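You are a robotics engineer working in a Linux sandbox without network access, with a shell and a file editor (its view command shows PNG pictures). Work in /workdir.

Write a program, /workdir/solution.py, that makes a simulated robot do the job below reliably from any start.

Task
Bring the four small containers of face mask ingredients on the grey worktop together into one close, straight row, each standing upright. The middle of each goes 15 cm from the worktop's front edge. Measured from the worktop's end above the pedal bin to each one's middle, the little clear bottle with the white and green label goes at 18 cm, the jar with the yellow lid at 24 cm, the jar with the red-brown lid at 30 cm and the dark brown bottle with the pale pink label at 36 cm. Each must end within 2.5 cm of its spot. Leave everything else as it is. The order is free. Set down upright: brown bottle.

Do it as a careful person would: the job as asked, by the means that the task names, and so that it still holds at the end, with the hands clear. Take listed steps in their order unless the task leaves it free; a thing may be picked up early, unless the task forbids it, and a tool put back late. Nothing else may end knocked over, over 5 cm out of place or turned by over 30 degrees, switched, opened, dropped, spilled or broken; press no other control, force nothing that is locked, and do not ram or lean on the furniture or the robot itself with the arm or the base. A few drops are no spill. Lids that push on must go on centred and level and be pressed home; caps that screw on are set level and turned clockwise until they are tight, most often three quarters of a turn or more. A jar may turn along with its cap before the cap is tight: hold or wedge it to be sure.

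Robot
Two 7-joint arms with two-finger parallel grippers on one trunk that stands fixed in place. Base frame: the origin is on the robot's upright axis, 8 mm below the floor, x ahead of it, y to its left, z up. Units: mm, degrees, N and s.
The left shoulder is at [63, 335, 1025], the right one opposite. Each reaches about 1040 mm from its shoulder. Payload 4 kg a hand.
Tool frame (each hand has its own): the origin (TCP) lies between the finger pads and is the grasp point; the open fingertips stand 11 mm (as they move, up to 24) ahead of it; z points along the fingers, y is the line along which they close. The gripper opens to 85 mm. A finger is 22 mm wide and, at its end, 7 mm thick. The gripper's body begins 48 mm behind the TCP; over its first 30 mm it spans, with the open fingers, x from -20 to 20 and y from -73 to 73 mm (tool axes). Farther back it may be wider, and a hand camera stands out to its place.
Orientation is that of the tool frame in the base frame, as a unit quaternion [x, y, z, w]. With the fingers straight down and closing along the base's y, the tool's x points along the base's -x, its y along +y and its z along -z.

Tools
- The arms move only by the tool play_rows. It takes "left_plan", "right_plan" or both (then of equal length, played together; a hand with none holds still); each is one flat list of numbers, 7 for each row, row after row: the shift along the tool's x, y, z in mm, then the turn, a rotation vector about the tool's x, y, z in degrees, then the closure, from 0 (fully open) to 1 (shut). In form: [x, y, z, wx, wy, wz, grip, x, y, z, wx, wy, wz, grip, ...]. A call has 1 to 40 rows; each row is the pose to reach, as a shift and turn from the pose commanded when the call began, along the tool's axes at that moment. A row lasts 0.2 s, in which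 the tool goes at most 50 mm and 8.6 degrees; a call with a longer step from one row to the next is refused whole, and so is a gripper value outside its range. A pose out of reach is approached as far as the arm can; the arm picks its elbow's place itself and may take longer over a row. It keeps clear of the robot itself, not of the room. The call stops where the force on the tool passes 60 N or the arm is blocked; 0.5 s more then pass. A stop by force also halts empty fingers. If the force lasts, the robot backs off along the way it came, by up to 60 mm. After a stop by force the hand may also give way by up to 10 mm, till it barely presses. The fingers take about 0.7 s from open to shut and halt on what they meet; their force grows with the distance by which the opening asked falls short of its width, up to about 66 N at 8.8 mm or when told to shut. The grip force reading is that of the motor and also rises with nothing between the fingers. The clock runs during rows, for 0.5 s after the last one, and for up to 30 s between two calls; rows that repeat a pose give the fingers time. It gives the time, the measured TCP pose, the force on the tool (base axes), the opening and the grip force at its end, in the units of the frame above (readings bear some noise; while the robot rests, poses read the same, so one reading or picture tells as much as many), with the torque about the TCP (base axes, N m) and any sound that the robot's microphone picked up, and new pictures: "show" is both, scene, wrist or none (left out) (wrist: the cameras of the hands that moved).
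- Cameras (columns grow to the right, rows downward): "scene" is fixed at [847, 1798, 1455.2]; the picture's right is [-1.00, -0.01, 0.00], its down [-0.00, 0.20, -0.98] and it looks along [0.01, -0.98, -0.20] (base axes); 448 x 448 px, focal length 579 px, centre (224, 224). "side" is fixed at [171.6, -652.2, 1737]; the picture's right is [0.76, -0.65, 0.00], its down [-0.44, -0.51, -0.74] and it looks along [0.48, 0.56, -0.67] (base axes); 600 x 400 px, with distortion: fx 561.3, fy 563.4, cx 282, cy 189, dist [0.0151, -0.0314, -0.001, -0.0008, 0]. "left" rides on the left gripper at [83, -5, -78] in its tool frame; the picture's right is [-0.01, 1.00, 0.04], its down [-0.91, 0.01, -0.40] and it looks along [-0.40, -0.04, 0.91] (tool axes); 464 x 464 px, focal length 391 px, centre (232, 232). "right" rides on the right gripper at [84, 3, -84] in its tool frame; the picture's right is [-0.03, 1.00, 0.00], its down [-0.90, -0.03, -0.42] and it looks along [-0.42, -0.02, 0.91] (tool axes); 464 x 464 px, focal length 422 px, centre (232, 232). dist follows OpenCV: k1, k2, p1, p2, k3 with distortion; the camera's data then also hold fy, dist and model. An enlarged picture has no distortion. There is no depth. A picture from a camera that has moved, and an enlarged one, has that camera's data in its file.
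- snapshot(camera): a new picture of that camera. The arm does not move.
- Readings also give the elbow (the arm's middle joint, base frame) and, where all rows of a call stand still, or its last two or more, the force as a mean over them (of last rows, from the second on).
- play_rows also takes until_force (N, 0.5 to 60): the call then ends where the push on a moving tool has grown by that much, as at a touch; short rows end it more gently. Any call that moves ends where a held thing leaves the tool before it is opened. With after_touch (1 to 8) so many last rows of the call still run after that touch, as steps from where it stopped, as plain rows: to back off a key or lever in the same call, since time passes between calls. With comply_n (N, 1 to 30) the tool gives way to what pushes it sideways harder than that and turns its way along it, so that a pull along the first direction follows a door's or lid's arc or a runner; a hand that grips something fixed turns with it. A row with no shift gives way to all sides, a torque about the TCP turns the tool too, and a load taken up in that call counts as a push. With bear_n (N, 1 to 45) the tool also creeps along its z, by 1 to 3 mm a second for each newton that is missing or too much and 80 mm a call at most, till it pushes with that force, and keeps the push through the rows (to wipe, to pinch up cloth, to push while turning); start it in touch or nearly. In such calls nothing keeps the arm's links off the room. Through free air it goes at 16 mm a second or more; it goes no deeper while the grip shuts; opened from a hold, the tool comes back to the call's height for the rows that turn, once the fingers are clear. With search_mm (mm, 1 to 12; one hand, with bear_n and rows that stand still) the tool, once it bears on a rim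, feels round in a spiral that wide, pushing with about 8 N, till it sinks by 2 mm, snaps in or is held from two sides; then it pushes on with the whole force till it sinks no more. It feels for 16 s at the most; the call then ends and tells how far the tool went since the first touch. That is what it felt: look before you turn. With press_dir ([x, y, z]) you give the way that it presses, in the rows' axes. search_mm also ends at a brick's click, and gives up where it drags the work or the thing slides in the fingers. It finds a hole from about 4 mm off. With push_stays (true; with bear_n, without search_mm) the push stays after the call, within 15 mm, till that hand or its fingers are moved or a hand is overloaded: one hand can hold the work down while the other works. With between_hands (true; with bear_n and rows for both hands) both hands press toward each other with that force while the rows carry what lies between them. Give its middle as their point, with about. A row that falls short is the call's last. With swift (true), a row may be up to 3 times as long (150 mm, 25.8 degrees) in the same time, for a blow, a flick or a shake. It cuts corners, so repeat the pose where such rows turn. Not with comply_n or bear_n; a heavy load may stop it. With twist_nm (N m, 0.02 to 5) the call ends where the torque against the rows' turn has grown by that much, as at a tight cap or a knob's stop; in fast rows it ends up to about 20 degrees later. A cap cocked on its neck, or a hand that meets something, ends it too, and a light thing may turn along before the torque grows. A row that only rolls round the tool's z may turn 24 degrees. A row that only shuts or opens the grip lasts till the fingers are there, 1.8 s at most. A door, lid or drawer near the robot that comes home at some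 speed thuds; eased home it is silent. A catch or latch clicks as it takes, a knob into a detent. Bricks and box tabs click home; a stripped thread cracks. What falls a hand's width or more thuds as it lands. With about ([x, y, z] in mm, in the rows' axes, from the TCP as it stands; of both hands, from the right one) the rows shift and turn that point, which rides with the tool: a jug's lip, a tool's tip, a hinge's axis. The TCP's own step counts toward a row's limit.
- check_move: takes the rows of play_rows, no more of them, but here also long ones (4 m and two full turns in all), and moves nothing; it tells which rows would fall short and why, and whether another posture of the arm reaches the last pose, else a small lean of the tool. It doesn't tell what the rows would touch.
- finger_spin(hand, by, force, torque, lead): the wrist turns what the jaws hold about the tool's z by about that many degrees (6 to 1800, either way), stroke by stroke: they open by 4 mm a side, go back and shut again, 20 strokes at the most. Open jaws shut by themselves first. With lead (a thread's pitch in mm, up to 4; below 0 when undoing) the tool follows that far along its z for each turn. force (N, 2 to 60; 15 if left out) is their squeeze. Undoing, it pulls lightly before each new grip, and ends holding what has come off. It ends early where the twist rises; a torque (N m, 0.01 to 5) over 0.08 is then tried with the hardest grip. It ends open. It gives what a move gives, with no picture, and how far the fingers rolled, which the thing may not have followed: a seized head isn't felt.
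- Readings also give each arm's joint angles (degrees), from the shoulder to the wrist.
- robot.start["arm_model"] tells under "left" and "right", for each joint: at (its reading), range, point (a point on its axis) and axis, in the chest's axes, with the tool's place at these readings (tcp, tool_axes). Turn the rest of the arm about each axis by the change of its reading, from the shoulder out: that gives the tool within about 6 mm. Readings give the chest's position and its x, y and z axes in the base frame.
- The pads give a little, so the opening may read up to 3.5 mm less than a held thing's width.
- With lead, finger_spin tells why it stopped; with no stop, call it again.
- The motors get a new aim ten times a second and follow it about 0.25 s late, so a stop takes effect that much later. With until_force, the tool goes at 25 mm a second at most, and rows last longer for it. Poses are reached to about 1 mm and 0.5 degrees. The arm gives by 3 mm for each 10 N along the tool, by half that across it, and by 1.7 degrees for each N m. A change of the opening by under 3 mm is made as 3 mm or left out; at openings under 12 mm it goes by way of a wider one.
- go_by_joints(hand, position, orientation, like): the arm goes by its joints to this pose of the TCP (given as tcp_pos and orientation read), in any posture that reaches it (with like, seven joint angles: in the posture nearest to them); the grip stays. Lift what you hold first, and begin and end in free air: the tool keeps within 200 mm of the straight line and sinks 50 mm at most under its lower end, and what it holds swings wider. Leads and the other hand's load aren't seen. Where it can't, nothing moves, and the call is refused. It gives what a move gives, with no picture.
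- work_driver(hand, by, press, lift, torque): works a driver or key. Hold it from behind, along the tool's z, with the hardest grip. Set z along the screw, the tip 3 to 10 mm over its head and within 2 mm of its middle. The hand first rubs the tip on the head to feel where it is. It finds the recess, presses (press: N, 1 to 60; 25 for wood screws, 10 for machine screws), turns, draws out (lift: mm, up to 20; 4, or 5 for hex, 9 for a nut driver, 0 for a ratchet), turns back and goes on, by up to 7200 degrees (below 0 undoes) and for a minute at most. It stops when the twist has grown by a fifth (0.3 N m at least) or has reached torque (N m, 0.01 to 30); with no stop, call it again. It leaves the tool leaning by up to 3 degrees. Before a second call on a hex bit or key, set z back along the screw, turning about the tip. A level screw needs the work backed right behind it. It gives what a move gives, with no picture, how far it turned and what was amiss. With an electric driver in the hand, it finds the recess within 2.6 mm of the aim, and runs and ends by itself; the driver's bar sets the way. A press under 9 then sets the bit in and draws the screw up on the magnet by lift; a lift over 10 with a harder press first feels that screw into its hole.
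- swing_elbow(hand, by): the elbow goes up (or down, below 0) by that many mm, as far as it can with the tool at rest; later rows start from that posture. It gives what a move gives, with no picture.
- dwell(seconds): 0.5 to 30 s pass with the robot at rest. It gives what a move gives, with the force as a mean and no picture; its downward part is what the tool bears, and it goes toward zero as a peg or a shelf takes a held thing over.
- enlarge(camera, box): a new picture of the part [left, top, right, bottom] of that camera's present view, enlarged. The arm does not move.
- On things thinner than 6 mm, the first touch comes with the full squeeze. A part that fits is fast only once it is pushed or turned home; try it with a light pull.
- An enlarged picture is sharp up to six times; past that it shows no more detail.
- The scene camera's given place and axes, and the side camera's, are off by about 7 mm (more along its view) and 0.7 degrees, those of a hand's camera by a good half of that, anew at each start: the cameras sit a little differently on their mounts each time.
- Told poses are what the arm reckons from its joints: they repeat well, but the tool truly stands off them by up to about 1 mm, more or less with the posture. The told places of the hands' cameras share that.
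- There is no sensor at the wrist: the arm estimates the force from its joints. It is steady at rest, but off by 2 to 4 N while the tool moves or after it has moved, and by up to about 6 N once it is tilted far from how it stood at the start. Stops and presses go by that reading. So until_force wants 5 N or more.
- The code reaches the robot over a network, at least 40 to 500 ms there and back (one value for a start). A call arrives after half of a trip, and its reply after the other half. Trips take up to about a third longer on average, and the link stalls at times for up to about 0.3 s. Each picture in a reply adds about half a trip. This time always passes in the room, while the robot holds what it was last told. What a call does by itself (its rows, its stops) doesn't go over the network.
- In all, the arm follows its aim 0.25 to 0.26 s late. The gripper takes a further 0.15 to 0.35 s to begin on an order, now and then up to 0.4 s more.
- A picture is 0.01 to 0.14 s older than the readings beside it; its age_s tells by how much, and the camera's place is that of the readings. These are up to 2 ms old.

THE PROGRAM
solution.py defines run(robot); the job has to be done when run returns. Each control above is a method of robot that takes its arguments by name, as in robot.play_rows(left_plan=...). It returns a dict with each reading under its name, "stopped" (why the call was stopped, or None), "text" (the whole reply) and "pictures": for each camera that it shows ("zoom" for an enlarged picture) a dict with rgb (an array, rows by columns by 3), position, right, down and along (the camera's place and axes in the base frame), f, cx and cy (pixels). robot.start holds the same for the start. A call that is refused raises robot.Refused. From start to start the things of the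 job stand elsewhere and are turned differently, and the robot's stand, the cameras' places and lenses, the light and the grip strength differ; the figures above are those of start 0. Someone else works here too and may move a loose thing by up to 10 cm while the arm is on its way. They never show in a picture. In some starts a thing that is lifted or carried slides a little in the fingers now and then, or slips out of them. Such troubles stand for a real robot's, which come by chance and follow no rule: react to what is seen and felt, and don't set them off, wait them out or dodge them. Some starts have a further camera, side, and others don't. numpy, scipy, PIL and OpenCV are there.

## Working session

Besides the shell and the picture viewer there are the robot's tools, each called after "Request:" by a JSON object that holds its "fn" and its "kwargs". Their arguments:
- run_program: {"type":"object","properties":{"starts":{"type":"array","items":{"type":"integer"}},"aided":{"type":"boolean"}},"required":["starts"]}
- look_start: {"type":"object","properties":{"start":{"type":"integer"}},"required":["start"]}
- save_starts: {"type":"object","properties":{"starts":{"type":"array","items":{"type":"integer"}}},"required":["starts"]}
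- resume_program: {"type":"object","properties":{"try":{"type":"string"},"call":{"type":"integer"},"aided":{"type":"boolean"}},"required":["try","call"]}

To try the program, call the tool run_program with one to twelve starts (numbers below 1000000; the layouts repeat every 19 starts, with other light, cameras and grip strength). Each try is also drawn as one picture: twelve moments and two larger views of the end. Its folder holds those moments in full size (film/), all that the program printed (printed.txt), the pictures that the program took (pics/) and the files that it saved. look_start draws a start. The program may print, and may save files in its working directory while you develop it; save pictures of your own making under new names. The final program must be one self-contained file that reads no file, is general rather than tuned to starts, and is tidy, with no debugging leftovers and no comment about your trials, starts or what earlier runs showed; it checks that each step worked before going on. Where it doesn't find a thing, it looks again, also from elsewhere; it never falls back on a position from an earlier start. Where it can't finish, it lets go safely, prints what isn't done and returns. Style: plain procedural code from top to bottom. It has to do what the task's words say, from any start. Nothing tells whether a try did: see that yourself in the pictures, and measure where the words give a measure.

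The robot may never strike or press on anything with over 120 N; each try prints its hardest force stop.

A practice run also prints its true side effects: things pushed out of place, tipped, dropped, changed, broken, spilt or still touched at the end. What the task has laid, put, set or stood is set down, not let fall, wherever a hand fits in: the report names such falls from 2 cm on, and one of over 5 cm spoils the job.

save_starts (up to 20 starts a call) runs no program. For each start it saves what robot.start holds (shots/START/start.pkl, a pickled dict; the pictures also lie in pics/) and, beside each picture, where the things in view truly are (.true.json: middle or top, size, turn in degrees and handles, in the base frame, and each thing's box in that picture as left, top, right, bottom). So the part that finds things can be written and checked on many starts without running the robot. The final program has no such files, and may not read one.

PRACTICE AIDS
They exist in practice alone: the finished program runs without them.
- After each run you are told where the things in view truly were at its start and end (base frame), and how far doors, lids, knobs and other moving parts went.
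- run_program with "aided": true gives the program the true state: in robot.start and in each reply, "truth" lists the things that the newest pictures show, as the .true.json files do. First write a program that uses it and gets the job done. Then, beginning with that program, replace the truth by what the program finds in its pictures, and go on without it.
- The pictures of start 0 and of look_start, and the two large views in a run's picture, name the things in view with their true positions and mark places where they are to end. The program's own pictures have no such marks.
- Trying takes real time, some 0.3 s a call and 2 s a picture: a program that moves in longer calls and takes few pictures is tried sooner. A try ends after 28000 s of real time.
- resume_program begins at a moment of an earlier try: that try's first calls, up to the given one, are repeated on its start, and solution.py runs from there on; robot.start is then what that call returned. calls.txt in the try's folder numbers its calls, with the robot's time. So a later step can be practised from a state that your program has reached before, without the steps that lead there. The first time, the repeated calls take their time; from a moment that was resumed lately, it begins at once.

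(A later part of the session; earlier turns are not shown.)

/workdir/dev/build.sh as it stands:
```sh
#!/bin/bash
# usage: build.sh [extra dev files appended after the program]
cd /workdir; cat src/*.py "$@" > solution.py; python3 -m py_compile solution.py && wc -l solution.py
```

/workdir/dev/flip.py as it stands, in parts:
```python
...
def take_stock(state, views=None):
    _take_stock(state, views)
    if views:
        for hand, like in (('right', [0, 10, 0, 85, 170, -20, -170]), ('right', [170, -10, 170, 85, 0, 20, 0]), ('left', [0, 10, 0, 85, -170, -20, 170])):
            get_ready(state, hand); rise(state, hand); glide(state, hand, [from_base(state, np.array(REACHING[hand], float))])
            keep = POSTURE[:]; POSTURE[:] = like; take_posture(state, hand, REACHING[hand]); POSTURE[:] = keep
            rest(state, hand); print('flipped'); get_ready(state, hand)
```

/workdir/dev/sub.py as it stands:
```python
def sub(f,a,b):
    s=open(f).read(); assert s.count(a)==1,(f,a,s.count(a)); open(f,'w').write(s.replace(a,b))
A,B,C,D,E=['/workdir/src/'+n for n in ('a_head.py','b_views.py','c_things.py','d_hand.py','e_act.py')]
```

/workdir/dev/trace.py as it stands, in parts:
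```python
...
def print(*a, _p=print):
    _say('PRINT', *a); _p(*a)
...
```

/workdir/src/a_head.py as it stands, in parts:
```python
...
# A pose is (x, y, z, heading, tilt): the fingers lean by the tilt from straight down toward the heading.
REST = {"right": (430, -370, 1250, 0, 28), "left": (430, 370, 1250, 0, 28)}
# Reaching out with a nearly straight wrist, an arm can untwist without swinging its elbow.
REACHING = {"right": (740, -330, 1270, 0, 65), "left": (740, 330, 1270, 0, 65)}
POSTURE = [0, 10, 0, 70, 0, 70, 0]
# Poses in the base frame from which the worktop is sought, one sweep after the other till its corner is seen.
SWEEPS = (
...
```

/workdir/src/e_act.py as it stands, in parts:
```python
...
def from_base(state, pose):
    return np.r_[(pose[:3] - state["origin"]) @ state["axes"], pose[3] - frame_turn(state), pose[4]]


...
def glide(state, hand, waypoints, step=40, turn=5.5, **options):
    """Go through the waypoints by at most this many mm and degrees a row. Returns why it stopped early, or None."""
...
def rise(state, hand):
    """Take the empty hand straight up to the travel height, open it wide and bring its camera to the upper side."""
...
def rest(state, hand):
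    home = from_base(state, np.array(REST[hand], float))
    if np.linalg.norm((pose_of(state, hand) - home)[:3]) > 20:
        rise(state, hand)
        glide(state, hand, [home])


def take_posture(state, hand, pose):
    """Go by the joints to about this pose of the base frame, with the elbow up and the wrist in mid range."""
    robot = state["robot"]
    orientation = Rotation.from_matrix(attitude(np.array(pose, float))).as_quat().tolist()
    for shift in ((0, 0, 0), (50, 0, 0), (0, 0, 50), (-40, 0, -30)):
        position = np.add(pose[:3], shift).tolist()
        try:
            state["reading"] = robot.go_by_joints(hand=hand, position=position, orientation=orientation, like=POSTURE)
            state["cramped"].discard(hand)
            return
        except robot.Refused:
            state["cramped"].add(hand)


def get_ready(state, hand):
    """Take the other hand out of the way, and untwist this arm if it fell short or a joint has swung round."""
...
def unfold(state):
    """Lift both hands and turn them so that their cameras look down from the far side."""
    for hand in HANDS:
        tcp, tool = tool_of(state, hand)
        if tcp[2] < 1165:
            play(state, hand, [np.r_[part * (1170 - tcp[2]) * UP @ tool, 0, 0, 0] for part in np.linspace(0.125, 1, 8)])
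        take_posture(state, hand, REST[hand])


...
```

```bash
cd /workdir && cat src/b_views.py src/c_things.py
```

```text
# ---------------------------------------------------------------- cameras

def project(view, points):
    seen = (points - view["eye"]) @ view["axes"]
    return view["centre"] + view["f"] * seen[..., :2] / np.maximum(seen[..., 2:], 1.0)


def on_level(view, pixels, height):
    """Where the rays through these pixels meet a level plane."""
    rays = np.c_[(pixels - view["centre"]) / view["f"], np.ones(len(pixels))] @ view["axes"].T
    return view["eye"][:2] + rays[:, :2] * ((height - view["eye"][2]) / rays[:, 2])[:, None]


def sample(image, pixels):
    """The image's values at an array of (column, row) places; zero outside it."""
    flat = pixels.reshape(-1, 2).astype(np.float32)
    count = len(flat)
    padded = np.concatenate([flat, np.zeros((-count % 256, 2), np.float32)]).reshape(-1, 256, 2)
    values = cv2.remap(image, padded, None, cv2.INTER_LINEAR)
    return values.reshape(-1, *image.shape[2:])[:count].reshape(*pixels.shape[:-1], *image.shape[2:])


def blur(image, sigma):
    return cv2.GaussianBlur(image.astype(np.float32), (0, 0), sigma)


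def disc(radius):
    return cv2.getStructuringElement(cv2.MORPH_ELLIPSE, (2 * radius + 1, 2 * radius + 1))


def make_view(hand, picture, tcp, tool, opening):
    """A hand camera's picture with the told places of the camera and the tool."""
    axes = Rotation.from_matrix(np.column_stack([picture["right"], picture["down"], picture["along"]])).as_matrix()
    return {"hand": hand, "rgb": picture["rgb"], "grey": cv2.cvtColor(picture["rgb"], cv2.COLOR_RGB2GRAY),
            "f": picture["f"], "centre": np.array([picture["cx"], picture["cy"]]) - 0.5,
            "told": (np.array(picture["position"], float), axes), "tcp": tcp, "tool": tool, "opening": opening}


def seat_view(view, mount, origin, axes):
    """Put the camera where it truly sits on the hand, in the frame with this origin and these axes."""
    eye, told_axes = view["told"]
    turn = Rotation.from_rotvec(view["tool"] @ mount[3:], degrees=True).as_matrix()
    view["eye"] = (eye + view["tool"] @ mount[:3] - origin) @ axes
    view["axes"] = axes.T @ turn @ told_axes


def frame_view(state, view):
    """Bring a view into the worktop's frame and mark the part that the fingers don't hide."""
    seat_view(view, state["mount"][view["hand"]], state["origin"], state["axes"])
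    view["shown"] = np.zeros(view["grey"].shape, np.float32)
    view["shown"][2:-2, 2:-2] = 1
    for side in (-1, 1):
        corners = np.array([(sign * x, side * (view["opening"] / 2 + y), z) for sign in (-1, 1)
                            for x, ys, z in ((14, (-3, 15), finger_tip(view["opening"]) + 3), (22, (-3, 30), -30))
                            for y in ys])
        outline = project(view, (view["tcp"] + corners @ view["tool"].T - state["origin"]) @ state["axes"])
        cv2.fillConvexPoly(view["shown"], cv2.convexHull(outline.astype(np.int32)), 0)


def matched_pixels(first, second):
    (keys_a, marks_a), (keys_b, marks_b) = first["features"], second["features"]
    found = cv2.BFMatcher().knnMatch(marks_a, marks_b, k=2) if min(len(keys_a), len(keys_b)) > 1 else []
    pairs = [(keys_a[a.queryIdx].pt, keys_b[a.trainIdx].pt) for a, b in found if a.distance < 0.8 * b.distance]
    return np.array(pairs).reshape(-1, 2, 2).transpose(1, 0, 2) - 0.25


def calibrate(state, views):
    """Fit the worktop's height and the cameras' seats so that its speckle falls together in all views."""
    for view in views:
        frame_view(state, view)
        finder = cv2.SIFT_create(2000, contrastThreshold=0.01)
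        view["features"] = finder.detectAndCompute(view["grey"], view["shown"].astype(np.uint8))
        seat_view(view, state["mount"][view["hand"]], np.zeros(3), np.eye(3))
    pairs = [(a, b, *matched_pixels(a, b)) for a, b in itertools.combinations(views, 2)]
    heights = []
    for a, b, in_a, in_b in pairs:
        gap = on_level(a, in_a, 0.0) - on_level(b, in_b, 0.0)
        rate = on_level(a, in_a, 1.0) - on_level(b, in_b, 1.0) - gap
        heights.extend(-(gap * rate).sum(1) / ((rate * rate).sum(1) + 1e-9))
    counts, levels = np.histogram(heights, np.arange(600, 1100, 6))
    if counts.max() < 20:
        return False
    height = levels[counts.argmax()] + 3.0
    links = []
    for a, b, in_a, in_b in pairs:
        gap = on_level(a, in_a, height) - on_level(b, in_b, height)
        near = np.linalg.norm(gap, axis=1) < 22
        if near.sum() >= 12:
            kept = np.flatnonzero(np.linalg.norm(gap - np.median(gap[near], axis=0), axis=1) < 4)
            kept = kept[::max(1, len(kept) // 40)]
            links.append((a, b, in_a[kept], in_b[kept]))

    def misfit(guess):
        mounts = dict(zip(HANDS, guess[1:].reshape(2, 6)))
        for view in views:
            seat_view(view, mounts[view["hand"]], np.zeros(3), np.eye(3))
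        gaps = [(on_level(a, in_a, guess[0]) - on_level(b, in_b, guess[0])).ravel() for a, b, in_a, in_b in links]
        return np.concatenate(gaps + [guess[1:] * np.tile([0.7, 0.7, 0.7, 6, 6, 6], 2)])

    best = least_squares(misfit, np.r_[height, np.zeros(12)], loss="soft_l1").x
    state["origin"][2] = best[0]
    state["mount"] = dict(zip(HANDS, best[1:].reshape(2, 6)))
    return bool(links)


# ---------------------------------------------------------------- the worktop

def lay_flat(view, cells):
    """Lay the view on the worktop's plane: the cells that it covers, its specks, and where it has bold outlines."""
    pixels = project(view, cells).astype(np.float32)
    view["covers"] = cv2.remap(view["shown"], pixels, None, cv2.INTER_LINEAR) > 0.99
    grey = blur(np.log(view["grey"] + 8.0), max(0.3, 0.4 * view["f"] / view["eye"][2]))
    flat = blur(cv2.remap(grey, pixels, None, cv2.INTER_CUBIC, borderMode=cv2.BORDER_REPLICATE), 1.0)
    xx, yy, xy = (cv2.Sobel(flat, -1, *order) for order in ((2, 0), (0, 2), (1, 1)))
    specks = np.sign(xx + yy) * np.maximum(np.abs(xx + yy) - np.hypot(xx - yy, 2 * xy), 0)
    view["specks"] = specks / np.sqrt(blur(specks * specks, 2.0) + 1e-3) * view["covers"]
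    smooth = blur(flat, 1.2)
    view["bold"] = np.hypot(cv2.Sobel(smooth, -1, 1, 0), cv2.Sobel(smooth, -1, 0, 1))


def likeness(specks, pattern):
    strength = np.maximum(blur(specks * specks, 3.0), 0.7) * (blur(pattern * pattern, 4.0) + 1e-4)
    return blur(specks * pattern, 3.0) / np.sqrt(strength)


def settle_view(view, pattern):
    """Shift the camera by the small error of the arm's reckoning, so that its specks lie on the pattern."""
    match = cv2.matchTemplate(pattern, view["specks"][4:-4, 4:-4], cv2.TM_CCORR)
    row, column = np.array(np.unravel_index(match[1:-1, 1:-1].argmax(), (7, 7))) + 1
    if match[row, column] > 3 * np.median(np.abs(match)) > 0:
        for axis, place, (low, top, high) in ((0, column, match[row, column - 1:column + 2]),
                                              (1, row, match[row - 1:row + 2, column])):
            view["eye"][axis] += place - 4 + np.clip(0.5 * (high - low) / max(2 * top - high - low, 1e-6), -1, 1)


def mark_bare(view, pattern):
    """Mark the cells at which the view shows the worktop's own speckle."""
    alike = (likeness(view["specks"], pattern) > 0.4) & view["covers"]
    if alike.any():
        bold = blur(view["bold"] > 3.5 * np.median(view["bold"][alike]), 2.0) > 0.4
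        alike &= ~bold
    view["bare"] = cv2.morphologyEx(cv2.medianBlur(alike.astype(np.uint8), 5), cv2.MORPH_OPEN, disc(4))


def chart_worktop(state, views, low, high):
    """Merge the views into one pattern of the speckle, in cells of 1 mm, and mark where each sees it bare."""
    x, y = np.meshgrid(np.arange(low[0], high[0]), np.arange(low[1], high[1]))
    state["low"], state["cells"] = np.array(low, float), np.dstack([x, y, 0 * x]).astype(np.float32)
    for view in views:
        frame_view(state, view)
        lay_flat(view, state["cells"])
    total = sum(view["specks"] for view in views)
    for view in views:
        settle_view(view, total - view["specks"])
        lay_flat(view, state["cells"])
    shares = [view["specks"] for view in views]
    for _ in range(2):
        total = sum(shares)
        shares = [view["specks"] * np.clip(likeness(view["specks"], total - share), 0, 1) ** 2
                  for view, share in zip(views, shares)]
    state["pattern"] = sum(shares)
    for view, share in zip(views, shares):
        mark_bare(view, state["pattern"] - share)


def find_corner(state, views):
    """Move the frame to the corner where the bare top's end and front edge meet. Tells whether both were seen."""
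    bare = np.any([view["bare"] for view in views], axis=0).astype(np.uint8)
    labels, count = ndimage.label(cv2.morphologyEx(bare, cv2.MORPH_OPEN, disc(8)))
    if not count:
        return False
    top = labels == 1 + np.bincount(labels.ravel())[1:].argmax()
    beyond = blur((np.sum([view["covers"] for view in views], axis=0) >= 2) & (bare == 0), 3)
    rim = np.argwhere(top & ~ndimage.binary_erosion(top))[:, ::-1]
    inner = np.argwhere(top)[::25, ::-1]
    best = (0, None, None, None)
    for angle in np.radians(np.arange(-80, 80, 0.25)):
        axes = np.array([[np.cos(angle), -np.sin(angle)], [np.sin(angle), np.cos(angle)]])
        edges = []
        for inward in axes.T:
            depth = rim @ inward - np.quantile(inner @ inward, 0.003)
            free = sample(beyond, rim - 15 * inward) > 0.8
            counts, bins = np.histogram(depth[free], np.arange(-12, 13))
            edges.append(rim[free & (np.abs(depth - bins[np.convolve(counts, np.ones(3), "same").argmax()] - 0.5) < 2)])
        support = len(edges[0]) * len(edges[1])
        if support > best[0]:
            best = (support, angle, *edges)
    support, angle, front, end = best
    if not support or len(front) < 100 or len(end) < 40:
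        return False

    axes = Rotation.from_rotvec(angle * UP).as_matrix()[:2, :2]
    shift_frame(state, state["low"] + axes @ (np.mean(front @ axes[:, 0]), np.mean(end @ axes[:, 1])), angle)
    return True


def sharpen_corner(state, views):
    """Set the frame on the lines of greatest contrast near the two edges, as seen from above the top."""
    shifts, turns = np.arange(-10, 10.1, 0.5), np.radians(np.arange(-2, 2.01, 0.1))
    contrast = np.zeros((2, len(turns), len(shifts)))
    for view in views:
        frame_view(state, view)
        image = blur(np.log(view["rgb"] + 8.0), 0.8)
        for edge, length in ((0, 520), (1, 260)):
            across, along = np.eye(3)[edge], np.eye(3)[1 - edge]
            if view["eye"] @ across < 0:
                continue
            run = np.arange(10.0, length + 10, 2)
            offset = shifts[:, None] + (2 * edge - 1) * turns[:, None, None] * run
            points = run[:, None] * along + offset[..., None] * across
            inner, outer = project(view, points + 1.2 * across), project(view, points - 1.2 * across)
            shown = sample(view["shown"], inner) * sample(view["shown"], outer)
            step = (sample(image, inner) - sample(image, outer)) * shown[..., None]
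            pieces = step.reshape(len(turns), len(shifts), -1, 10, 3).mean(3)
            contrast[edge] += np.sqrt(np.linalg.norm(pieces, axis=-1)).sum(-1)
    turn = contrast.max(2).sum(0).argmax()
    shift_frame(state, shifts[contrast[:, turn].argmax(1)] * contrast[:, turn].any(1), turns[turn] * contrast.any())


def shift_frame(state, shift, turn):
    state["origin"] = state["origin"] + state["axes"] @ np.r_[shift, 0.0]
    state["axes"] = state["axes"] @ Rotation.from_rotvec(turn * UP).as_matrix()


# ---------------------------------------------------------------- finding the containers

def ramp(value, low, high):
    return np.clip((value - low) / (high - low), 0, 1)


def mark_colours(state, view):
    """Rate each pixel as yellow, red, dark or green against the worktop's grey, and stress hue over its speckle."""
    tone = blur(np.log(view["rgb"] + 8.0), 0.8)
    view["tone"] = tone + 4 * blur(tone - tone.mean(2, keepdims=True), 0.8)
    pixels = project(view, state["cells"][view["bare"] > 0][::7])
    grey = np.median(sample(tone, pixels) if len(pixels) > 100 else tone[view["shown"] > 0], axis=0)
    red, green, blue = np.moveaxis(tone - grey, 2, 0)
    warm, sunny, light = red - green, green - blue, (red + green + blue) / 3
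    rusty = warm - 0.42 * sunny
    view["yellow"] = ramp(sunny, 0.35, 0.6) * ramp(warm, -0.1, 0.02) * ramp(-rusty, -0.05, 0.05) * ramp(red, -0.6, -0.3)
    view["red"] = ramp(warm, 0.12, 0.25) * ramp(rusty, 0.0, 0.1)
    view["green"] = ramp(-warm, 0.12, 0.25) * ramp(sunny, 0.0, 0.1)
    view["dark"] = ramp(-light, 0.15, 0.7) * ramp(-np.abs(red - blue), -0.5, -0.3) * (1 - view["green"])


def size_of(thing):
    """Height, body radius and lid radius."""
    outline = np.array(KINDS[thing["name"]]["outline"]) * thing["scale"]
    return outline[-1, 0], outline[0, 1], outline[-1, 1]


def is_upright(thing):
    return thing["axis"][2] > 0.9


def rings_of(thing, spacing, count):
    """Rings of points round a container from its foot to its top, and the directions that they face."""
    heights, radii = (np.array(KINDS[thing["name"]]["outline"]) * thing["scale"]).T
    levels = np.union1d(np.arange(0, heights[-1], spacing), heights)
    first = np.cross(thing["axis"], (1, 0, 0) if abs(thing["axis"][2]) > 0.5 else UP)
    first /= np.linalg.norm(first)
    angles = np.arange(count)[:, None] * 2 * np.pi / count
    facing = np.cos(angles) * first + np.sin(angles) * np.cross(thing["axis"], first)
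    middles = thing["foot"] + levels[:, None, None] * thing["axis"]
    return middles + np.interp(levels, heights, radii)[:, None, None] * facing, facing


def fill_rings(shape, rings):
    mask = np.zeros(shape, np.uint8)
    rings = np.round(np.clip(rings, -4000, 4000) * 8).astype(np.int32)
    for pair in zip(rings, rings[1:]):
        cv2.fillConvexPoly(mask, cv2.convexHull(np.concatenate(pair)), 1, shift=3)
    return mask


def rim_of(rings, view):
    """The points of these rings that make their outline in the view, and their outward normals in the picture."""
    pixels = project(view, rings)
    zoom = 200 / max(np.ptp(pixels.reshape(-1, 2), axis=0).max(), 1.0)
    drawn = (pixels - pixels.min((0, 1))) * zoom + 20
    soft = blur(fill_rings((240, 240), drawn), 3.0)
    slope = np.dstack([cv2.Sobel(soft, -1, 1, 0), cv2.Sobel(soft, -1, 0, 1)])
    outer = sample(soft, drawn) < 0.66
    _, spread = np.unique(drawn[outer] // 7, axis=0, return_index=True)
    normals = -sample(slope, drawn[outer][spread])
    return rings[outer][spread], normals / (np.linalg.norm(normals, axis=1, keepdims=True) + 1e-9)


def contour_of(thing, view):
    """The outlines of the whole container and of its lid."""
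    rings, _ = rings_of(thing, 3.0, 48)
    lid_begins = KINDS[thing["name"]]["outline"][-2][0] * thing["scale"]
    in_lid = (rings[:, 0] - thing["foot"]) @ thing["axis"] > lid_begins - 0.1
    return [np.concatenate(parts) for parts in zip(rim_of(rings, view), rim_of(rings[in_lid], view))]


def lid_points(thing):
    """Points on the part of the lid that faces up."""
    height, _, radius = size_of(thing)
    top = thing["foot"] + height * thing["axis"]
    if thing["axis"][2] > 0.5:
        _, facing = rings_of(thing, height, 8)
        return top + np.concatenate([0.4 * radius * facing[::2], 0.82 * radius * facing])
    side = np.cross(thing["axis"], UP)
    return np.array([top - depth * thing["axis"] + radius * (np.sin(angle) * side + np.cos(angle) * UP)
                     for depth in (4, 8, 12) for angle in (-0.7, -0.25, 0.25, 0.7)])


def inner_points(thing):
    rings, _ = rings_of(thing, 18.0, 4)
    return (0.6 * rings + 0.4 * rings.mean(1, keepdims=True)).reshape(-1, 3)


def ground_cells(state, view, points):
    """The cells of the worktop that lie behind these points in this view."""
    eye = view["eye"]
    stretch = eye[2] / np.maximum(eye[2] - points[..., 2:], 1.0)
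    return eye[:2] + (points[..., :2] - eye[:2]) * stretch - state["low"]


def tally(state, views, points, lid=None):
    """The share of the points that show the lid's colour (or else bare worktop), and how often they are seen."""
    hits, seen = 0.0, 0.0
    for view in views:
        pixels = project(view, points)
        weight = sample(view["clear"], pixels)
        if lid:
            value = sample(view[lid], pixels)
        else:
            cells = ground_cells(state, view, points)
            value, weight = sample(view["bare"], cells), weight * sample(state["known"], cells)
        hits, seen = hits + (value * weight).mean(-1), seen + weight.mean(-1)
    return hits / (seen + 1e-6), seen


def edge_support(views, contours, shifts):
    """How strongly the colours change across the outlines, for each shift of the container."""
    hits, seen = 0.0, 0.0
    for view, (points, normals) in zip(views, contours):
        pixels = project(view, points + shifts[:, None])
        reach = normals * max(1.3, 0.9 * view["f"] / np.linalg.norm(points.mean(0) - view["eye"]))
        step = np.linalg.norm(sample(view["tone"], pixels + reach) - sample(view["tone"], pixels - reach), axis=-1)
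        weight = sample(view["clear"], pixels + 2 * reach) * sample(view["clear"], pixels - 2 * reach)
        hits, seen = hits + (step / (step + 0.4) * weight).mean(-1), seen + weight.mean(-1)
    return hits / (seen + 0.05)


def fit_outline(views, thing):
    """Slide, and turn if it lies, a container till its outline is on the edges in the views."""
    support = 0.0
    for reach, step, turns in ((6, 1.5, (-8, -4, 0, 4, 8)), (2, 0.5, (-2, 0, 2))):
        span = np.arange(-reach, reach + 0.1, step)
        shifts = np.array([(x, y, 0.0) for x in span for y in span])
        fits = []
        for turn in (0,) if is_upright(thing) else turns:
            axis = Rotation.from_rotvec(turn * UP, degrees=True).apply(thing["axis"])
            turned = dict(thing, axis=axis, foot=thing["foot"] + size_of(thing)[0] / 2 * (thing["axis"] - axis))
            supports = edge_support(views, [contour_of(turned, view) for view in views], shifts)
            fits.append((supports.max(), dict(turned, foot=turned["foot"] + shifts[supports.argmax()])))
        support, thing = max(fits, key=lambda fit: fit[0])
    return dict(thing, edges=support)


def views_of(views, thing):
    return [view for view in views if sample(view["clear"], project(view, inner_points(thing))).mean() > 0.3]


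def rate(state, views, thing):
    """From 0 to 1: the lid has its colour, the outline lies on edges, and the top shows round it, not through it."""
    colour, _ = tally(state, views, lid_points(thing), KINDS[thing["name"]]["lid"])
    through, _ = tally(state, views, inner_points(thing))
    hits, seen = 0.1, 0.2
    for view in views:
        points, normals = rim_of(rings_of(thing, 3.0, 48)[0], view)
        share, weight = tally(state, [view], points + 7 * normals @ view["axes"][:, :2].T)
        hits, seen = hits + share * weight, seen + weight
    solid = ramp(-through, -0.5, -0.1) * ramp(hits / seen, -0.1, 0.9)
    return ramp(colour, 0.1, 0.8) * ramp(thing["edges"], 0.25, 0.6) * solid


def search(state, views, name, upright, others):
    """The likeliest place of one container in these views, standing or lying; None if there is none."""
    model = {"name": name, "scale": 1.0, "foot": np.zeros(3), "axis": UP}
    height, radius, _ = size_of(model)
    axes = [UP] if upright else [np.array([np.cos(a), np.sin(a), 0]) for a in np.radians(np.arange(0, 360, 15))]
    places = state["cells"][::3, ::3][state["room"][::3, ::3]]
    through, _ = tally(state, views, places[:, None] + radius * UP)
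    in_view = sum(sample(view["clear"], project(view, places + radius * UP)) for view in views) > 0.5
    places = places[(through < 0.4) & in_view]
    for other in others:
        places = places[distance_to(other, places + radius * UP) > radius - 8]
    leads = []
    for axis in axes if len(places) else []:
        shape = dict(model, axis=axis, foot=np.zeros(3) if upright else radius * UP - height / 2 * axis)
        colour, seen = tally(state, views, places[:, None] + lid_points(shape), KINDS[name]["lid"])
        likely = (colour > 0.3) & (seen > 0.7)
        if likely.any():
            through, _ = tally(state, views, places[likely, None] + inner_points(shape))
            halo = rings_of(shape, 25.0, 12 if upright else 2)
            around, _ = tally(state, views, places[likely, None] + (halo[0] + 9 * halo[1]).reshape(-1, 3))
            merits = colour[likely] * (1 - through) ** 2 * (0.3 + np.minimum(around, 0.4))
            leads += [(merit, dict(shape, foot=shape["foot"] + place)) for merit, place in zip(merits, places[likely])]
    leads.sort(key=lambda lead: -lead[0])
    fits = []
    while leads and len(fits) < 6 and (not fits or max(fit["score"] for fit in fits) < 0.8):
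        lead = leads[0][1]
        leads = [other for other in leads if np.abs(other[1]["foot"] - lead["foot"]).max() > 9]
        near = views_of(views, lead)
        if near:
            fit = fit_outline(near, lead)
            fit["score"] = rate(state, near, fit) * (1 if len(near) > 1 else 0.6)
            fits.append(fit)
    return max(fits, key=lambda fit: fit["score"], default=None)


def distance_to(thing, points):
    """From each point to a container, taken as a plain cylinder."""
    height, radius, _ = size_of(thing)
    offset = points - thing["foot"]
    along = offset @ thing["axis"]
    beside = np.sqrt(np.maximum((offset * offset).sum(-1) - along * along, 0)) - radius
    beyond = np.maximum(along - height, -along)
    return np.where((beside > 0) & (beyond > 0), np.hypot(beside, beyond), np.maximum(beside, beyond))


def hide(views, thing):
    """Leave a container that has been found out of the further search."""
    rings, _ = rings_of(thing, 30.0, 24)
    for view in views:
        if ((rings - view["eye"]) @ view["axes"][:, 2]).min() > 10:
            covered = cv2.dilate(fill_rings(view["grey"].shape, project(view, rings)), disc(3))
            view["clear"] = view["clear"] * (1 - covered)


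def measure(views, thing):
    """Fit a standing container's size too."""
    near = views_of(views, thing)
    fits = [fit_outline(near, dict(thing, scale=scale)) for scale in np.arange(0.94, 1.07, 0.02)]
    return max(fits, key=lambda fit: fit["edges"] - 0.4 * abs(fit["scale"] - 1))


def shadow_of(state, view, things):
    """The cells of the worktop that these containers hide in this view."""
    hidden = np.zeros(view["bare"].shape, np.uint8)
    for thing in things:
        hidden |= fill_rings(hidden.shape, ground_cells(state, view, rings_of(thing, 30.0, 24)[0]))
    return cv2.dilate(hidden, disc(9))


def chart_clutter(state, views, things):
    """Map how far each cell is from the low green things and from whatever else is not open worktop."""
    off_top = (state["cells"][..., :2].min(-1) < 8).astype(np.uint8)
    free, green, seen = off_top.copy(), 0.0, 1e-6
    for view in views:
        greenish = ((sample(view["green"], project(view, state["cells"])) > 0.5) & view["covers"]).astype(np.uint8)
        passable = view["bare"] | off_top | shadow_of(state, view, things) | cv2.dilate(greenish, disc(12))
        free |= cv2.morphologyEx(passable, cv2.MORPH_OPEN, disc(20)) & view["bare"]
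        green, seen = green + greenish, seen + view["covers"]
    low = cv2.dilate(cv2.morphologyEx((green / seen > 0.3).astype(np.uint8), cv2.MORPH_OPEN, disc(4)), disc(16))
    taken = 1 - (free | shadow_of(state, dict(views[0], eye=1e6 * UP), things))
    high = cv2.morphologyEx(taken & (1 - low), cv2.MORPH_OPEN, disc(30))
    # The top shows between the rack's wires, and its rim stands out over its foot.
    overhang = cv2.dilate(cv2.morphologyEx(high, cv2.MORPH_CLOSE, np.ones((111, 1), np.uint8)), disc(10))
    low = cv2.morphologyEx(taken & low, cv2.MORPH_OPEN, disc(5))
    state["clutter"] = [(height, (ndimage.distance_transform_edt(mask == 0) - 10.0 * mask).astype(np.float32))
                        for height, mask in ((HIGH_CLUTTER, overhang), (LOW_CLUTTER, low)) if mask.any()]
    state["room"] = (cv2.erode(high, disc(50)) | off_top) == 0


def find_things(state, views):
    """Find the containers in a set of views; those that are not found are left out."""
    state["known"] = np.any([view["bare"] for view in views], axis=0).astype(np.float32)
    for view in views:
        view["clear"] = view["shown"]
        mark_colours(state, view)
    chart_clutter(state, views, [])
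    things = {}
    for name in KINDS:
        fits = [search(state, views, name, True, things.values())]
        if not fits[0] or fits[0]["score"] < 0.6:
            fits.append(search(state, views, name, False, things.values()))
        best = max(filter(None, fits), key=lambda fit: fit["score"], default=None)
        if best and best["score"] > 0.2:
            things[name] = measure(views, best) if is_upright(best) else best
            hide(views, things[name])
    chart_clutter(state, views, things.values())
    return things


def confirm(state, views, thing):
    """The container's place as these views show it, if it still is about where it was; else None."""
    near = views_of(views, thing)
    if not near:
        return None
    fit = fit_outline(near, thing)
    fit["score"] = rate(state, near, fit)
    return fit if fit["score"] > 0.15 and np.linalg.norm(fit["foot"] - thing["foot"]) < 7.5 else None


def has_left(state, view, thing):
    """Whether the view shows bare worktop where the container was."""
    through, seen = tally(state, [view], inner_points(thing))
    return seen > 0.25 and through > 0.5


def is_blocked(state, view, places, things):
    """Whether something that is not one of these containers now covers one of these places."""
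    strange = (1 - (view["bare"] | shadow_of(state, view, things))) * (view["covers"] & (state["known"] > 0))
    strange = cv2.dilate(cv2.morphologyEx(strange.astype(np.uint8), cv2.MORPH_OPEN, disc(13)), disc(18))
    return sample(strange, places[:, :2] - state["low"]).any()
```

```bash
cd /workdir && python3 - <<'EOF'
exec(open('/workdir/dev/sub.py').read())
sub(A,'''REST = {"right": (430, -370, 1250, 0, 28), "left": (430, 370, 1250, 0, 28)}
''','''REST = {"right": (430, -370, 1250, 0, 28), "left": (430, 370, 1250, 0, 28), "joints": [0, 10, 0, 70, 0, 70, 0]}
''')
sub(A,'''REACHING = {"right": (740, -330, 1270, 0, 65), "left": (740, 330, 1270, 0, 65)}
POSTURE = [0, 10, 0, 70, 0, 70, 0]
''','''REACHING = {"right": (740, -330, 1270, 0, 65), "left": (740, 330, 1270, 0, 65), "joints": [0, 12, 0, 85, 0, 19, 0]}
''')
sub(E,'''def take_posture(state, hand, pose):
    """Go by the joints to about this pose of the base frame, with the elbow up and the wrist in mid range."""
    robot = state["robot"]
''','''def take_posture(state, hand, posture):
    """Go by the joints to about this posture, with the elbow up and the wrist in mid range."""
    robot, pose, joints = state["robot"], posture[hand], posture["joints"]
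''')
sub(E,'like=POSTURE','like=joints')
sub(E,'take_posture(state, hand, REACHING[hand])','take_posture(state, hand, REACHING)')
sub(E,'take_posture(state, hand, REST[hand])','take_posture(state, hand, REST)')
EOF
cat dev/flip.py dev/trace.py dev/elbow.py; ls runs | tail -12
```

```text
# practice only: start each arm with a flipped wrist or shoulder, to exercise the untwisting
_take_stock = take_stock
def take_stock(state, views=None):
    _take_stock(state, views)
    if views:
        for hand, like in (('right', [0, 10, 0, 85, 170, -20, -170]), ('right', [170, -10, 170, 85, 0, 20, 0]), ('left', [0, 10, 0, 85, -170, -20, 170])):
            get_ready(state, hand); rise(state, hand); glide(state, hand, [from_base(state, np.array(REACHING[hand], float))])
            keep = POSTURE[:]; POSTURE[:] = like; take_posture(state, hand, REACHING[hand]); POSTURE[:] = keep
            rest(state, hand); print('flipped'); get_ready(state, hand)


# ---- development tracing (not part of the final program)
import pickle as _pk, time as _time
_log = []; _views = []; _S = {}
def _say(*a):
    _log.append(' '.join(np.array2string(np.asarray(x, float), precision=2 if np.abs(x).max() < 3 else 1, suppress_small=True) if isinstance(x, (np.ndarray, tuple, list, float, np.floating)) else str(x) for x in a))
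def _truth(state, r):
    out = []
    for t in r.get('truth') or []:
        if 'tilt' in t and t['name'] != 'lid':
            out.append('%s%s/%d' % (t['name'][:3], ((np.array(t['centre'])-state['origin'])@state['axes']).round().astype(int).tolist(), t['tilt']))
    return ' '.join(out)
def _wrap(name, after):
    f = globals()[name]
    def g(*a, **k):
        t = _time.process_time(); r = f(*a, **k); after(r, _time.process_time()-t, *a, **k); return r
    globals()[name] = g
def _play(r, t, state, hand, rows, **k):
    R = state['reading']; _S['state'] = state
    _say('  t', R['time_s'], hand[0], len(rows), k or '', pose_of(state, hand), 'open', R[hand+'_opening'], R[hand+'_grasp_force'], 'F', R[hand+'_ft_force'], 'J', np.round(R[hand+'_joint angles']), r or '', *[l for l in R['text'].split('\n') if 'sound' in l or 'short' in l or 'heard' in l])
_wrap('play', _play)
def photograph(state, hand):
    r = state['robot'].snapshot(camera=hand)
    _views.append(dict(tag='v', hand=hand, pose=tool_of(state, hand), pic=r['pictures'][hand], truth=r.get('truth'), opening=state['reading'][hand+'_opening']))
    _say('  photo', len(_views)-1, _truth(state, r))
    return make_view(hand, r['pictures'][hand], *tool_of(state, hand), state['reading'][hand+'_opening'])
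_wrap('calibrate', lambda r, t, state, views: _say('calib', r, state['origin'], state['mount']['right'], state['mount']['left'], t))
_wrap('find_corner', lambda r, t, state, views: _say('corner', r, state['origin'], frame_turn(state)))
_wrap('sharpen_corner', lambda r, t, state, views: _say('sharp', state['origin'], frame_turn(state)))
_wrap('find_things', lambda r, t, state, views: [_say('found', n, x['foot'], x['axis'], 'scale', x['scale'], x['score'], x['edges'], t) for n, x in r.items()])
_wrap('rate', lambda r, t, state, views, thing: _S.update(rate=(r, thing['edges'], thing['foot'])))
_wrap('confirm', lambda r, t, state, views, thing: _say('confirm', bool(r), thing['name'], _S['rate'][2]-thing['foot'], _S['rate'][0], _S['rate'][1]))
_plans = []
_wrap('next_move', lambda r, t, state: _plans.append(_pk.dumps({k: v for k, v in state.items() if k in ('origin', 'axes', 'things', 'clutter', 'scale', 'low', 'mishaps', 'row')})) or _say('MOVE', *((r['thing']['name'], r['hand'], r['pick'], r['drop']) if r else ('none',)), t))
_wrap('carry_path', lambda r, t, state, move, lift: _say('path', move['thing']['name'], move['hand'], *(r if r else ['BLOCKED']), t))
_wrap('carry', lambda r, t, state, move: photograph(state, move['hand']))
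def _joints(tag):
    def f(r, t, state, hand, *a):
        R = state['reading']
        if _S.get('logged') is not R: _say('  t', R['time_s'], hand[0], 0, tag, pose_of(state, hand), 'J', np.round(R[hand+'_joint angles']), R['stopped'] or '', R['text'].split('\n')[0][:100])
    return f
_wrap('play', lambda r, t, state, *a, **k: _S.update(logged=state['reading']))
_wrap('lift_elbow', _joints('ELBOW')); _wrap('take_posture', _joints('POSTURE'))
def print(*a, _p=print):
    _say('PRINT', *a); _p(*a)
_run = run
def run(robot):
    try:
        _run(robot)
    finally:
        open('trace.txt', 'w').write('\n'.join(_log)+'\n')
        _pk.dump(_plans, open('plans.pkl', 'wb'))
        _pk.dump(_views, open('views.pkl', 'wb'))
        _pk.dump({k: v for k, v in _S['state'].items() if k in ('origin', 'axes', 'mount', 'things', 'clutter', 'scale', 'low')}, open('state.pkl', 'wb'))
import glob,re,pickle,sys,numpy as np
for f in sorted(sum((glob.glob(p+'/trace.txt') for p in sys.argv[1:]),[])):
    st=pickle.load(open(f[:-9]+'state.pkl','rb')); best=(1e9,); flips=0; last={'l':1,'r':1}; big=0; low=1e9
    for l in open(f):
        m=re.match(r'  t (\S+) ([lr]) .*J \[([^\]]*)\]',l)
        if not m: continue
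        J=np.array(m[3].split(),float); flips+=J[5]<0<=last[m[2]]; last[m[2]]=J[5]; big=max(big,abs(J[:3:2]).max())
        if m[2]=='r':
            a,b=np.radians(J[:2]); e=np.array([62,-332,1025])+421*np.array([np.sin(b)*np.cos(a),np.sin(b)*np.sin(a),np.cos(b)])
            e=(e-st['origin'])@st['axes']; best=min(best,(round(e[1]),m[1],J.astype(int).tolist()))
    print(f[5:-10],'sh',round(((np.array([62,-332,0])-st['origin'])@st['axes'])[1]),best,'flips',flips,'maxJ13',big,'gbj',open(f[:-9]+'calls.txt').read().count('go_by')-2)
018_start61800
018_start65546
018_start696943
018_start722413
018_start732914
018_start80831
019_start15
019_start157953
019_start5021
019_start8008
020_start1003
020_start5021
```

```bash
cd /workdir && cat > dev/flip.py <<'EOF'
# practice only: start each arm with a flipped wrist or shoulder, to exercise the untwisting
_take_stock = take_stock
def take_stock(state, views=None):
    _take_stock(state, views)
    if views:
        for hand, like in (('right', [0, 10, 0, 85, 170, -20, -170]), ('left', [0, 10, 0, 85, -170, -20, 170])):
            get_ready(state, hand); rise(state, hand); glide(state, hand, [from_base(state, np.array(REACHING[hand], float))])
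            take_posture(state, hand, dict(REACHING, joints=like))
            rest(state, hand); print('flipped'); get_ready(state, hand)
EOF
bash dev/build.sh dev/trace.py dev/flip.py
```

```text
1351 solution.py
```

Request:
{"fn": "run_program", "kwargs": {"starts": [5021,1003], "aided": true}}

```text
start 5021: the program ran to its end; ended at 319 s after 128 calls; force stops 0; side effects: none; picture: runs/021_start5021/film.png
truly, at the start (base frame, mm): oil dropper bottle middle [529.0, -141.0, 957.0], turned -47.0 degrees; right sink unit worktop top [964.0, -60.0, 917.0], turned -137.0 degrees; spice jar middle [906.0, 148.0, 967.0], turned -98.0 degrees; turmeric jar middle [814.0, 139.0, 954.0], turned -47.0 degrees; rose water bottle middle [606.0, -174.0, 969.0], turned 15.0 degrees; lid middle [529.0, -141.0, 992.0], turned -47.0 degrees; lid middle [606.0, -174.0, 1014.0], turned 15.0 degrees
truly, at the end (base frame, mm): oil dropper bottle middle [683.0, -103.0, 957.0], turned -62.0 degrees; right sink unit worktop top [964.0, -60.0, 917.0], turned -137.0 degrees; spice jar middle [726.0, -65.0, 967.0], turned -83.0 degrees; turmeric jar middle [771.0, -22.0, 954.0], turned -2.0 degrees; rose water bottle middle [814.0, 18.0, 969.0], turned 37.0 degrees; lid middle [683.0, -103.0, 992.0], turned -62.0 degrees
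flipped
flipped
Done: the jar with the yellow lid stands 1 mm from its spot.
Done: the jar with the red-brown lid stands 1 mm from its spot.
Done: the brown bottle stands 1 mm from its spot.
Done: the clear bottle stands 1 mm from its spot.

start 1003: the program ran to its end; ended at 381 s after 144 calls; force stops 0; side effects: none; picture: runs/021_start1003/film.png
truly, at the start (base frame, mm): oil dropper bottle middle [518.0, -11.0, 951.0], turned -41.0 degrees; right sink unit worktop top [893.0, 62.0, 911.0], turned -131.0 degrees; spice jar middle [761.0, 219.0, 961.0], turned -67.0 degrees; turmeric jar middle [770.0, 300.0, 947.0], turned -41.0 degrees; rose water bottle middle [624.0, -147.0, 962.0], turned -39.0 degrees; lid middle [518.0, -11.0, 985.0], turned -41.0 degrees; lid middle [624.0, -147.0, 1007.0], turned -39.0 degrees; lid middle [761.0, 219.0, 1005.0], turned -67.0 degrees; lid middle [770.0, 300.0, 980.0], turned -41.0 degrees
truly, at the end (base frame, mm): oil dropper bottle middle [620.0, -12.0, 951.0], turned -10.0 degrees; right sink unit worktop top [893.0, 62.0, 911.0], turned -131.0 degrees; spice jar middle [657.0, 33.0, 961.0], turned -150.0 degrees; turmeric jar middle [696.0, 80.0, 947.0], turned -11.0 degrees; rose water bottle middle [735.0, 124.0, 962.0], turned -53.0 degrees
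truly, parts that move: left sink unit cupboard door turns from 0 (shut) to 94 (open) degrees: 0 at the start, 0 to 0 on the way, 0 at the end
flipped
flipped
Done: the jar with the yellow lid stands 1 mm from its spot.
Done: the jar with the red-brown lid stands 2 mm from its spot.
Done: the brown bottle stands 0 mm from its spot.
Done: the clear bottle stands 1 mm from its spot.
```

```bash
cd /workdir && python3 dev/elbow.py 'runs/021*'; grep -h "blocked" runs/021*/trace.txt | head; for d in runs/021*; do echo $d; grep -A1 "POSTURE\|ELBOW" $d/trace.txt | cut -c1-220; done; python3 dev/clut.py runs/021*
```

```text
021_start1003 sh -425 (-490, '254.5', [14, -11, 18, 84, 1, 78, 4]) flips 2 maxJ13 154.0 gbj 4
021_start5021 sh -429 (-498, '318.9', [12, -11, 16, 85, 1, 78, 5]) flips 2 maxJ13 153.0 gbj 4
runs/021_start1003
  t 9.7 r 0 POSTURE [ 429.6 -370.1 1249.9    0.1   27.8] J [-21. -10.  -7.  84.  -8.  78.  13.]  time_s: 9.7
  t 12. l 8  [ 379.6  258.4 1169.8 -180.1    0. ] open 85.2 0.1 F [ 0.4  0.2 -1. ] J [-11.   3. -25.  81.   1.  96. 166.] 
  t 20.8 l 0 POSTURE [ 430.   370.2 1250.4   -0.1   28.1] J [-14. -10.  -3.  85.  -6.  78.  12.]  time_s: 20.8
  t 23.3 r 5  [ 500.4 -310.9 1269.8  -10.    35.4] open 85.2 0.2 F [-1.7  0.1 -1.7] J [-17.  -5. -24.  80.   9.  71. -18.] 
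--
  t 103.3 r 0 POSTURE [448.4  17.2 359.3  40.7  65. ] J [   8.   12.   11.   85.  170.  -19. -172.]  time_s: 103.3
  t 103.3 r 0 ELBOW [448.4  17.2 359.3  40.7  65. ] J [   8.   12.   11.   85.  170.  -19. -172.]  time_s: 103.3
  t 109.1 r 10  [ 238.9 -214.2  338.3   40.3   28. ] open 85.2 0.2 F [-0.4 -0.2 -0.5] J [  87.   24.  139.   86.  143.  -92. -136.] 
--
  t 111.4 r 0 ELBOW [ 239.1 -214.2  338.4   40.3   28. ] J [ 126.   14.  154.   86.  161.  -82. -154.]  time_s: 111.4
  t 114.1 r 10  [448.5  17.8 358.   40.6  65. ] open 85.2 0. F [-3.3 -0.9 -3.6] J [  50.   21.   73.   86.  118.  -31. -133.] 
  t 121.8 r 0 POSTURE [448.5  17.1 359.1  40.5  65.1] J [-0. 12. -0. 85.  0. 18. -0.]  time_s: 121.8
  t 121.8 r 0 ELBOW [448.5  17.1 359.1  40.5  65.1] J [-0. 12. -0. 85.  0. 18. -0.]  time_s: 121.8
  t 125.3 r 10  [ 239.9 -214.2  339.3   40.8   28.1] open 85.2 0. F [-0.7  0.3 -0.8] J [ -6. -10.   3.  85.  -4.  78.  10.] 
--
  t 136.6 l 0 POSTURE [ 19.4 519.  358.4  40.5  64.9] J [ -31.   16.  -41.   84. -144.  -22.  151.]  time_s: 136.6
  t 136.6 l 0 ELBOW [ 19.4 519.  358.4  40.5  64.9] J [ -31.   16.  -41.   84. -144.  -22.  151.]  time_s: 136.6
  t 139.8 l 10  [-241.8  347.3  338.8   40.5   28.2] open 85.2 0.1 F [0.4 0.6 1.7] J [ -94.   26. -128.   84. -145.  -87.  154.] 
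--
  t 141.7 l 0 ELBOW [-241.4  347.4  338.6   40.5   28. ] J [-122.   16. -132.   84. -164.  -79.  172.]  time_s: 141.7
  t 144.6 l 10  [ 19.7 519.8 359.5  40.7  64.8] open 85.2 0. F [0.6 0.6 1.4] J [ -45.   24.  -69.   83. -116.  -32.  133.] 
  t 152.2 l 0 POSTURE [ 19.  518.7 358.7  40.5  65.3] J [-0. 12. -0. 85. -0. 18.  0.]  time_s: 152.2
path clear bottle right [ 72.  116.   73.   52.5  30. ] [150.  180.   73.   82.5  30. ] 0.01
runs/021_start5021
  t 7.6 r 0 POSTURE [ 430.6 -370.1 1250.1   -0.1   27.9] J [-18. -10.  -5.  84.  -6.  78.  12.]  time_s: 7.6
  t 15.2 l 0 POSTURE [ 430.2  370.  1250.     0.    28.1] J [-14. -10.  -3.  85.  -6.  78.  11.]  time_s: 15.2
  t 17. r 5  [ 500.  -309.7 1270.7   -9.7   35.1] open 85.3 0. F [-0.1  2.2  0.4] J [-14.  -5. -21.  80.   8.  71. -18.] 
--
  t 85.7 r 0 POSTURE [354.3  67.5 353.7  47.   65.3] J [  10.   12.   13.   85.  169.  -18. -171.]  time_s: 85.7
  t 85.7 r 0 ELBOW [354.3  67.5 353.7  47.   65.3] J [  10.   12.   13.   85.  169.  -18. -171.]  time_s: 85.7
  t 91. r 10  [ 170.1 -186.4  336.1   46.7   28. ] open 85.3 0.1 F [1.  2.8 1.3] J [  87.   24.  139.   85.  143.  -93. -136.] 
--
  t 93. r 0 ELBOW [ 170.5 -186.7  335.7   46.7   27.8] J [ 124.   14.  153.   85.  161.  -82. -154.]  time_s: 93.0
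  t 95.8 r 10  [353.8  66.7 354.   47.   64.8] open 85.3 0.1 F [-0.6  1.6 -1.5] J [  51.   21.   74.   86.  118.  -32. -133.] 
  t 103.2 r 0 POSTURE [353.9  67.2 354.1  47.   64.9] J [-3. 12. -4. 84.  2. 19. -2.]  time_s: 103.2
  t 103.2 r 0 ELBOW [353.9  67.2 354.1  47.   64.9] J [-3. 12. -4. 84.  2. 19. -2.]  time_s: 103.2
  t 105.9 r 10  [ 170.6 -186.2  334.    47.    28.2] open 85.3 0.1 F [0.5 1.3 2.2] J [ -6. -10.   3.  85.  -4.  78.   9.] 
--
  t 117.1 l 0 POSTURE [-127.5  517.7  354.    47.1   65.2] J [ -29.   16.  -39.   84. -144.  -21.  151.]  time_s: 117.1
  t 117.1 l 0 ELBOW [-127.5  517.7  354.    47.1   65.2] J [ -29.   16.  -39.   84. -144.  -21.  151.]  time_s: 117.1
  t 120.1 l 10  [-370.1  320.3  335.2   46.5   27.9] open 85.3 0. F [ 0.5  2.7 -0.5] J [ -91.   28. -128.   83. -142.  -89.  152.] 
--
  t 121.6 l 0 ELBOW [-370.1  320.1  335.4   46.5   27.7] J [-109.   20. -128.   83. -157.  -82.  166.]  time_s: 121.6
  t 124.9 l 10  [-128.8  518.7  355.1   46.9   65.1] open 85.3 0.1 F [-1.3 -0.1 -1.1] J [ -47.   26.  -72.   83. -112.  -33.  131.] 
  t 132.2 l 0 POSTURE [-128.4  518.4  353.9   46.9   65. ] J [ 0. 12.  0. 85. -2. 18.  1.]  time_s: 132.2
path clear bottle right [71.5 42.  73.  97.5 30. ] [150.  180.   73.   82.5  30. ] 0.01
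--
  t 221.4 r 0 ELBOW [151.  300.1 170.1  97.5  55. ] J [ -1.  41. -24.  68. -31.  32.  60.]  time_s: 221.4
  t 222.6 r 3  [153.2 270.  169.6  97.5  55.2] open 85.3 0.1 F [1.8 1.8 0.1] J [ -5.  38. -26.  74. -36.  31.  65.] 
```

View /workdir/dev/o.png

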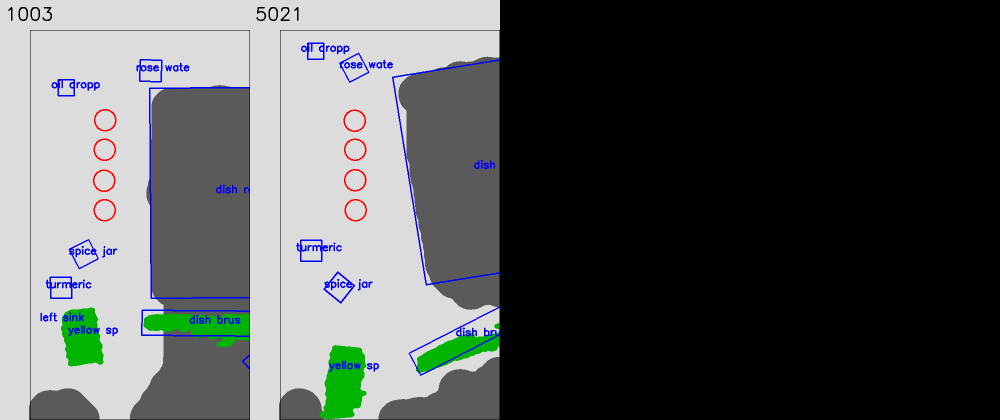

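```bash
cd /workdir && bash dev/build.sh && awk 'length>120' solution.py | wc -l && python3 -m pyflakes solution.py 2>&1 | head; grep -n "open(\|pickle\|truth" solution.py; cat dev/score.py; head -3 dev/ends018.txt
```

```text
1287 solution.py
0
python3.13: No module named pyflakes
import sys,numpy as np
# start, worktop x y yaw, then clear, yellow, red, brown x y
for l in sys.stdin:
    s,*v=l.split(); v=np.array(v,float); a=np.radians(v[2]); u=-np.array([np.cos(a),np.sin(a)]); w=np.array([u[1],-u[0]])
    P=(v[3:].reshape(4,2)-(v[:2]-411*u-309*w))@np.c_[w,u]; e=P-[(150,y) for y in (180,240,300,360)]
    print(s,'miss',np.linalg.norm(e,axis=1).round(),'off line',np.abs(P[:,0]-np.polyval(np.polyfit(P[:,1],P[:,0],1),P[:,1])).max().round(1),'steps',np.diff(P[:,1]).round())
80831 964 -60 -137 684 -104 729 -65 772 -24 816 18
722413 924 -137 -138 636 -167 680 -127 725 -89 770 -47
732914 932 -45 -134 654 -103 696 -61 737 -17 780 25
```

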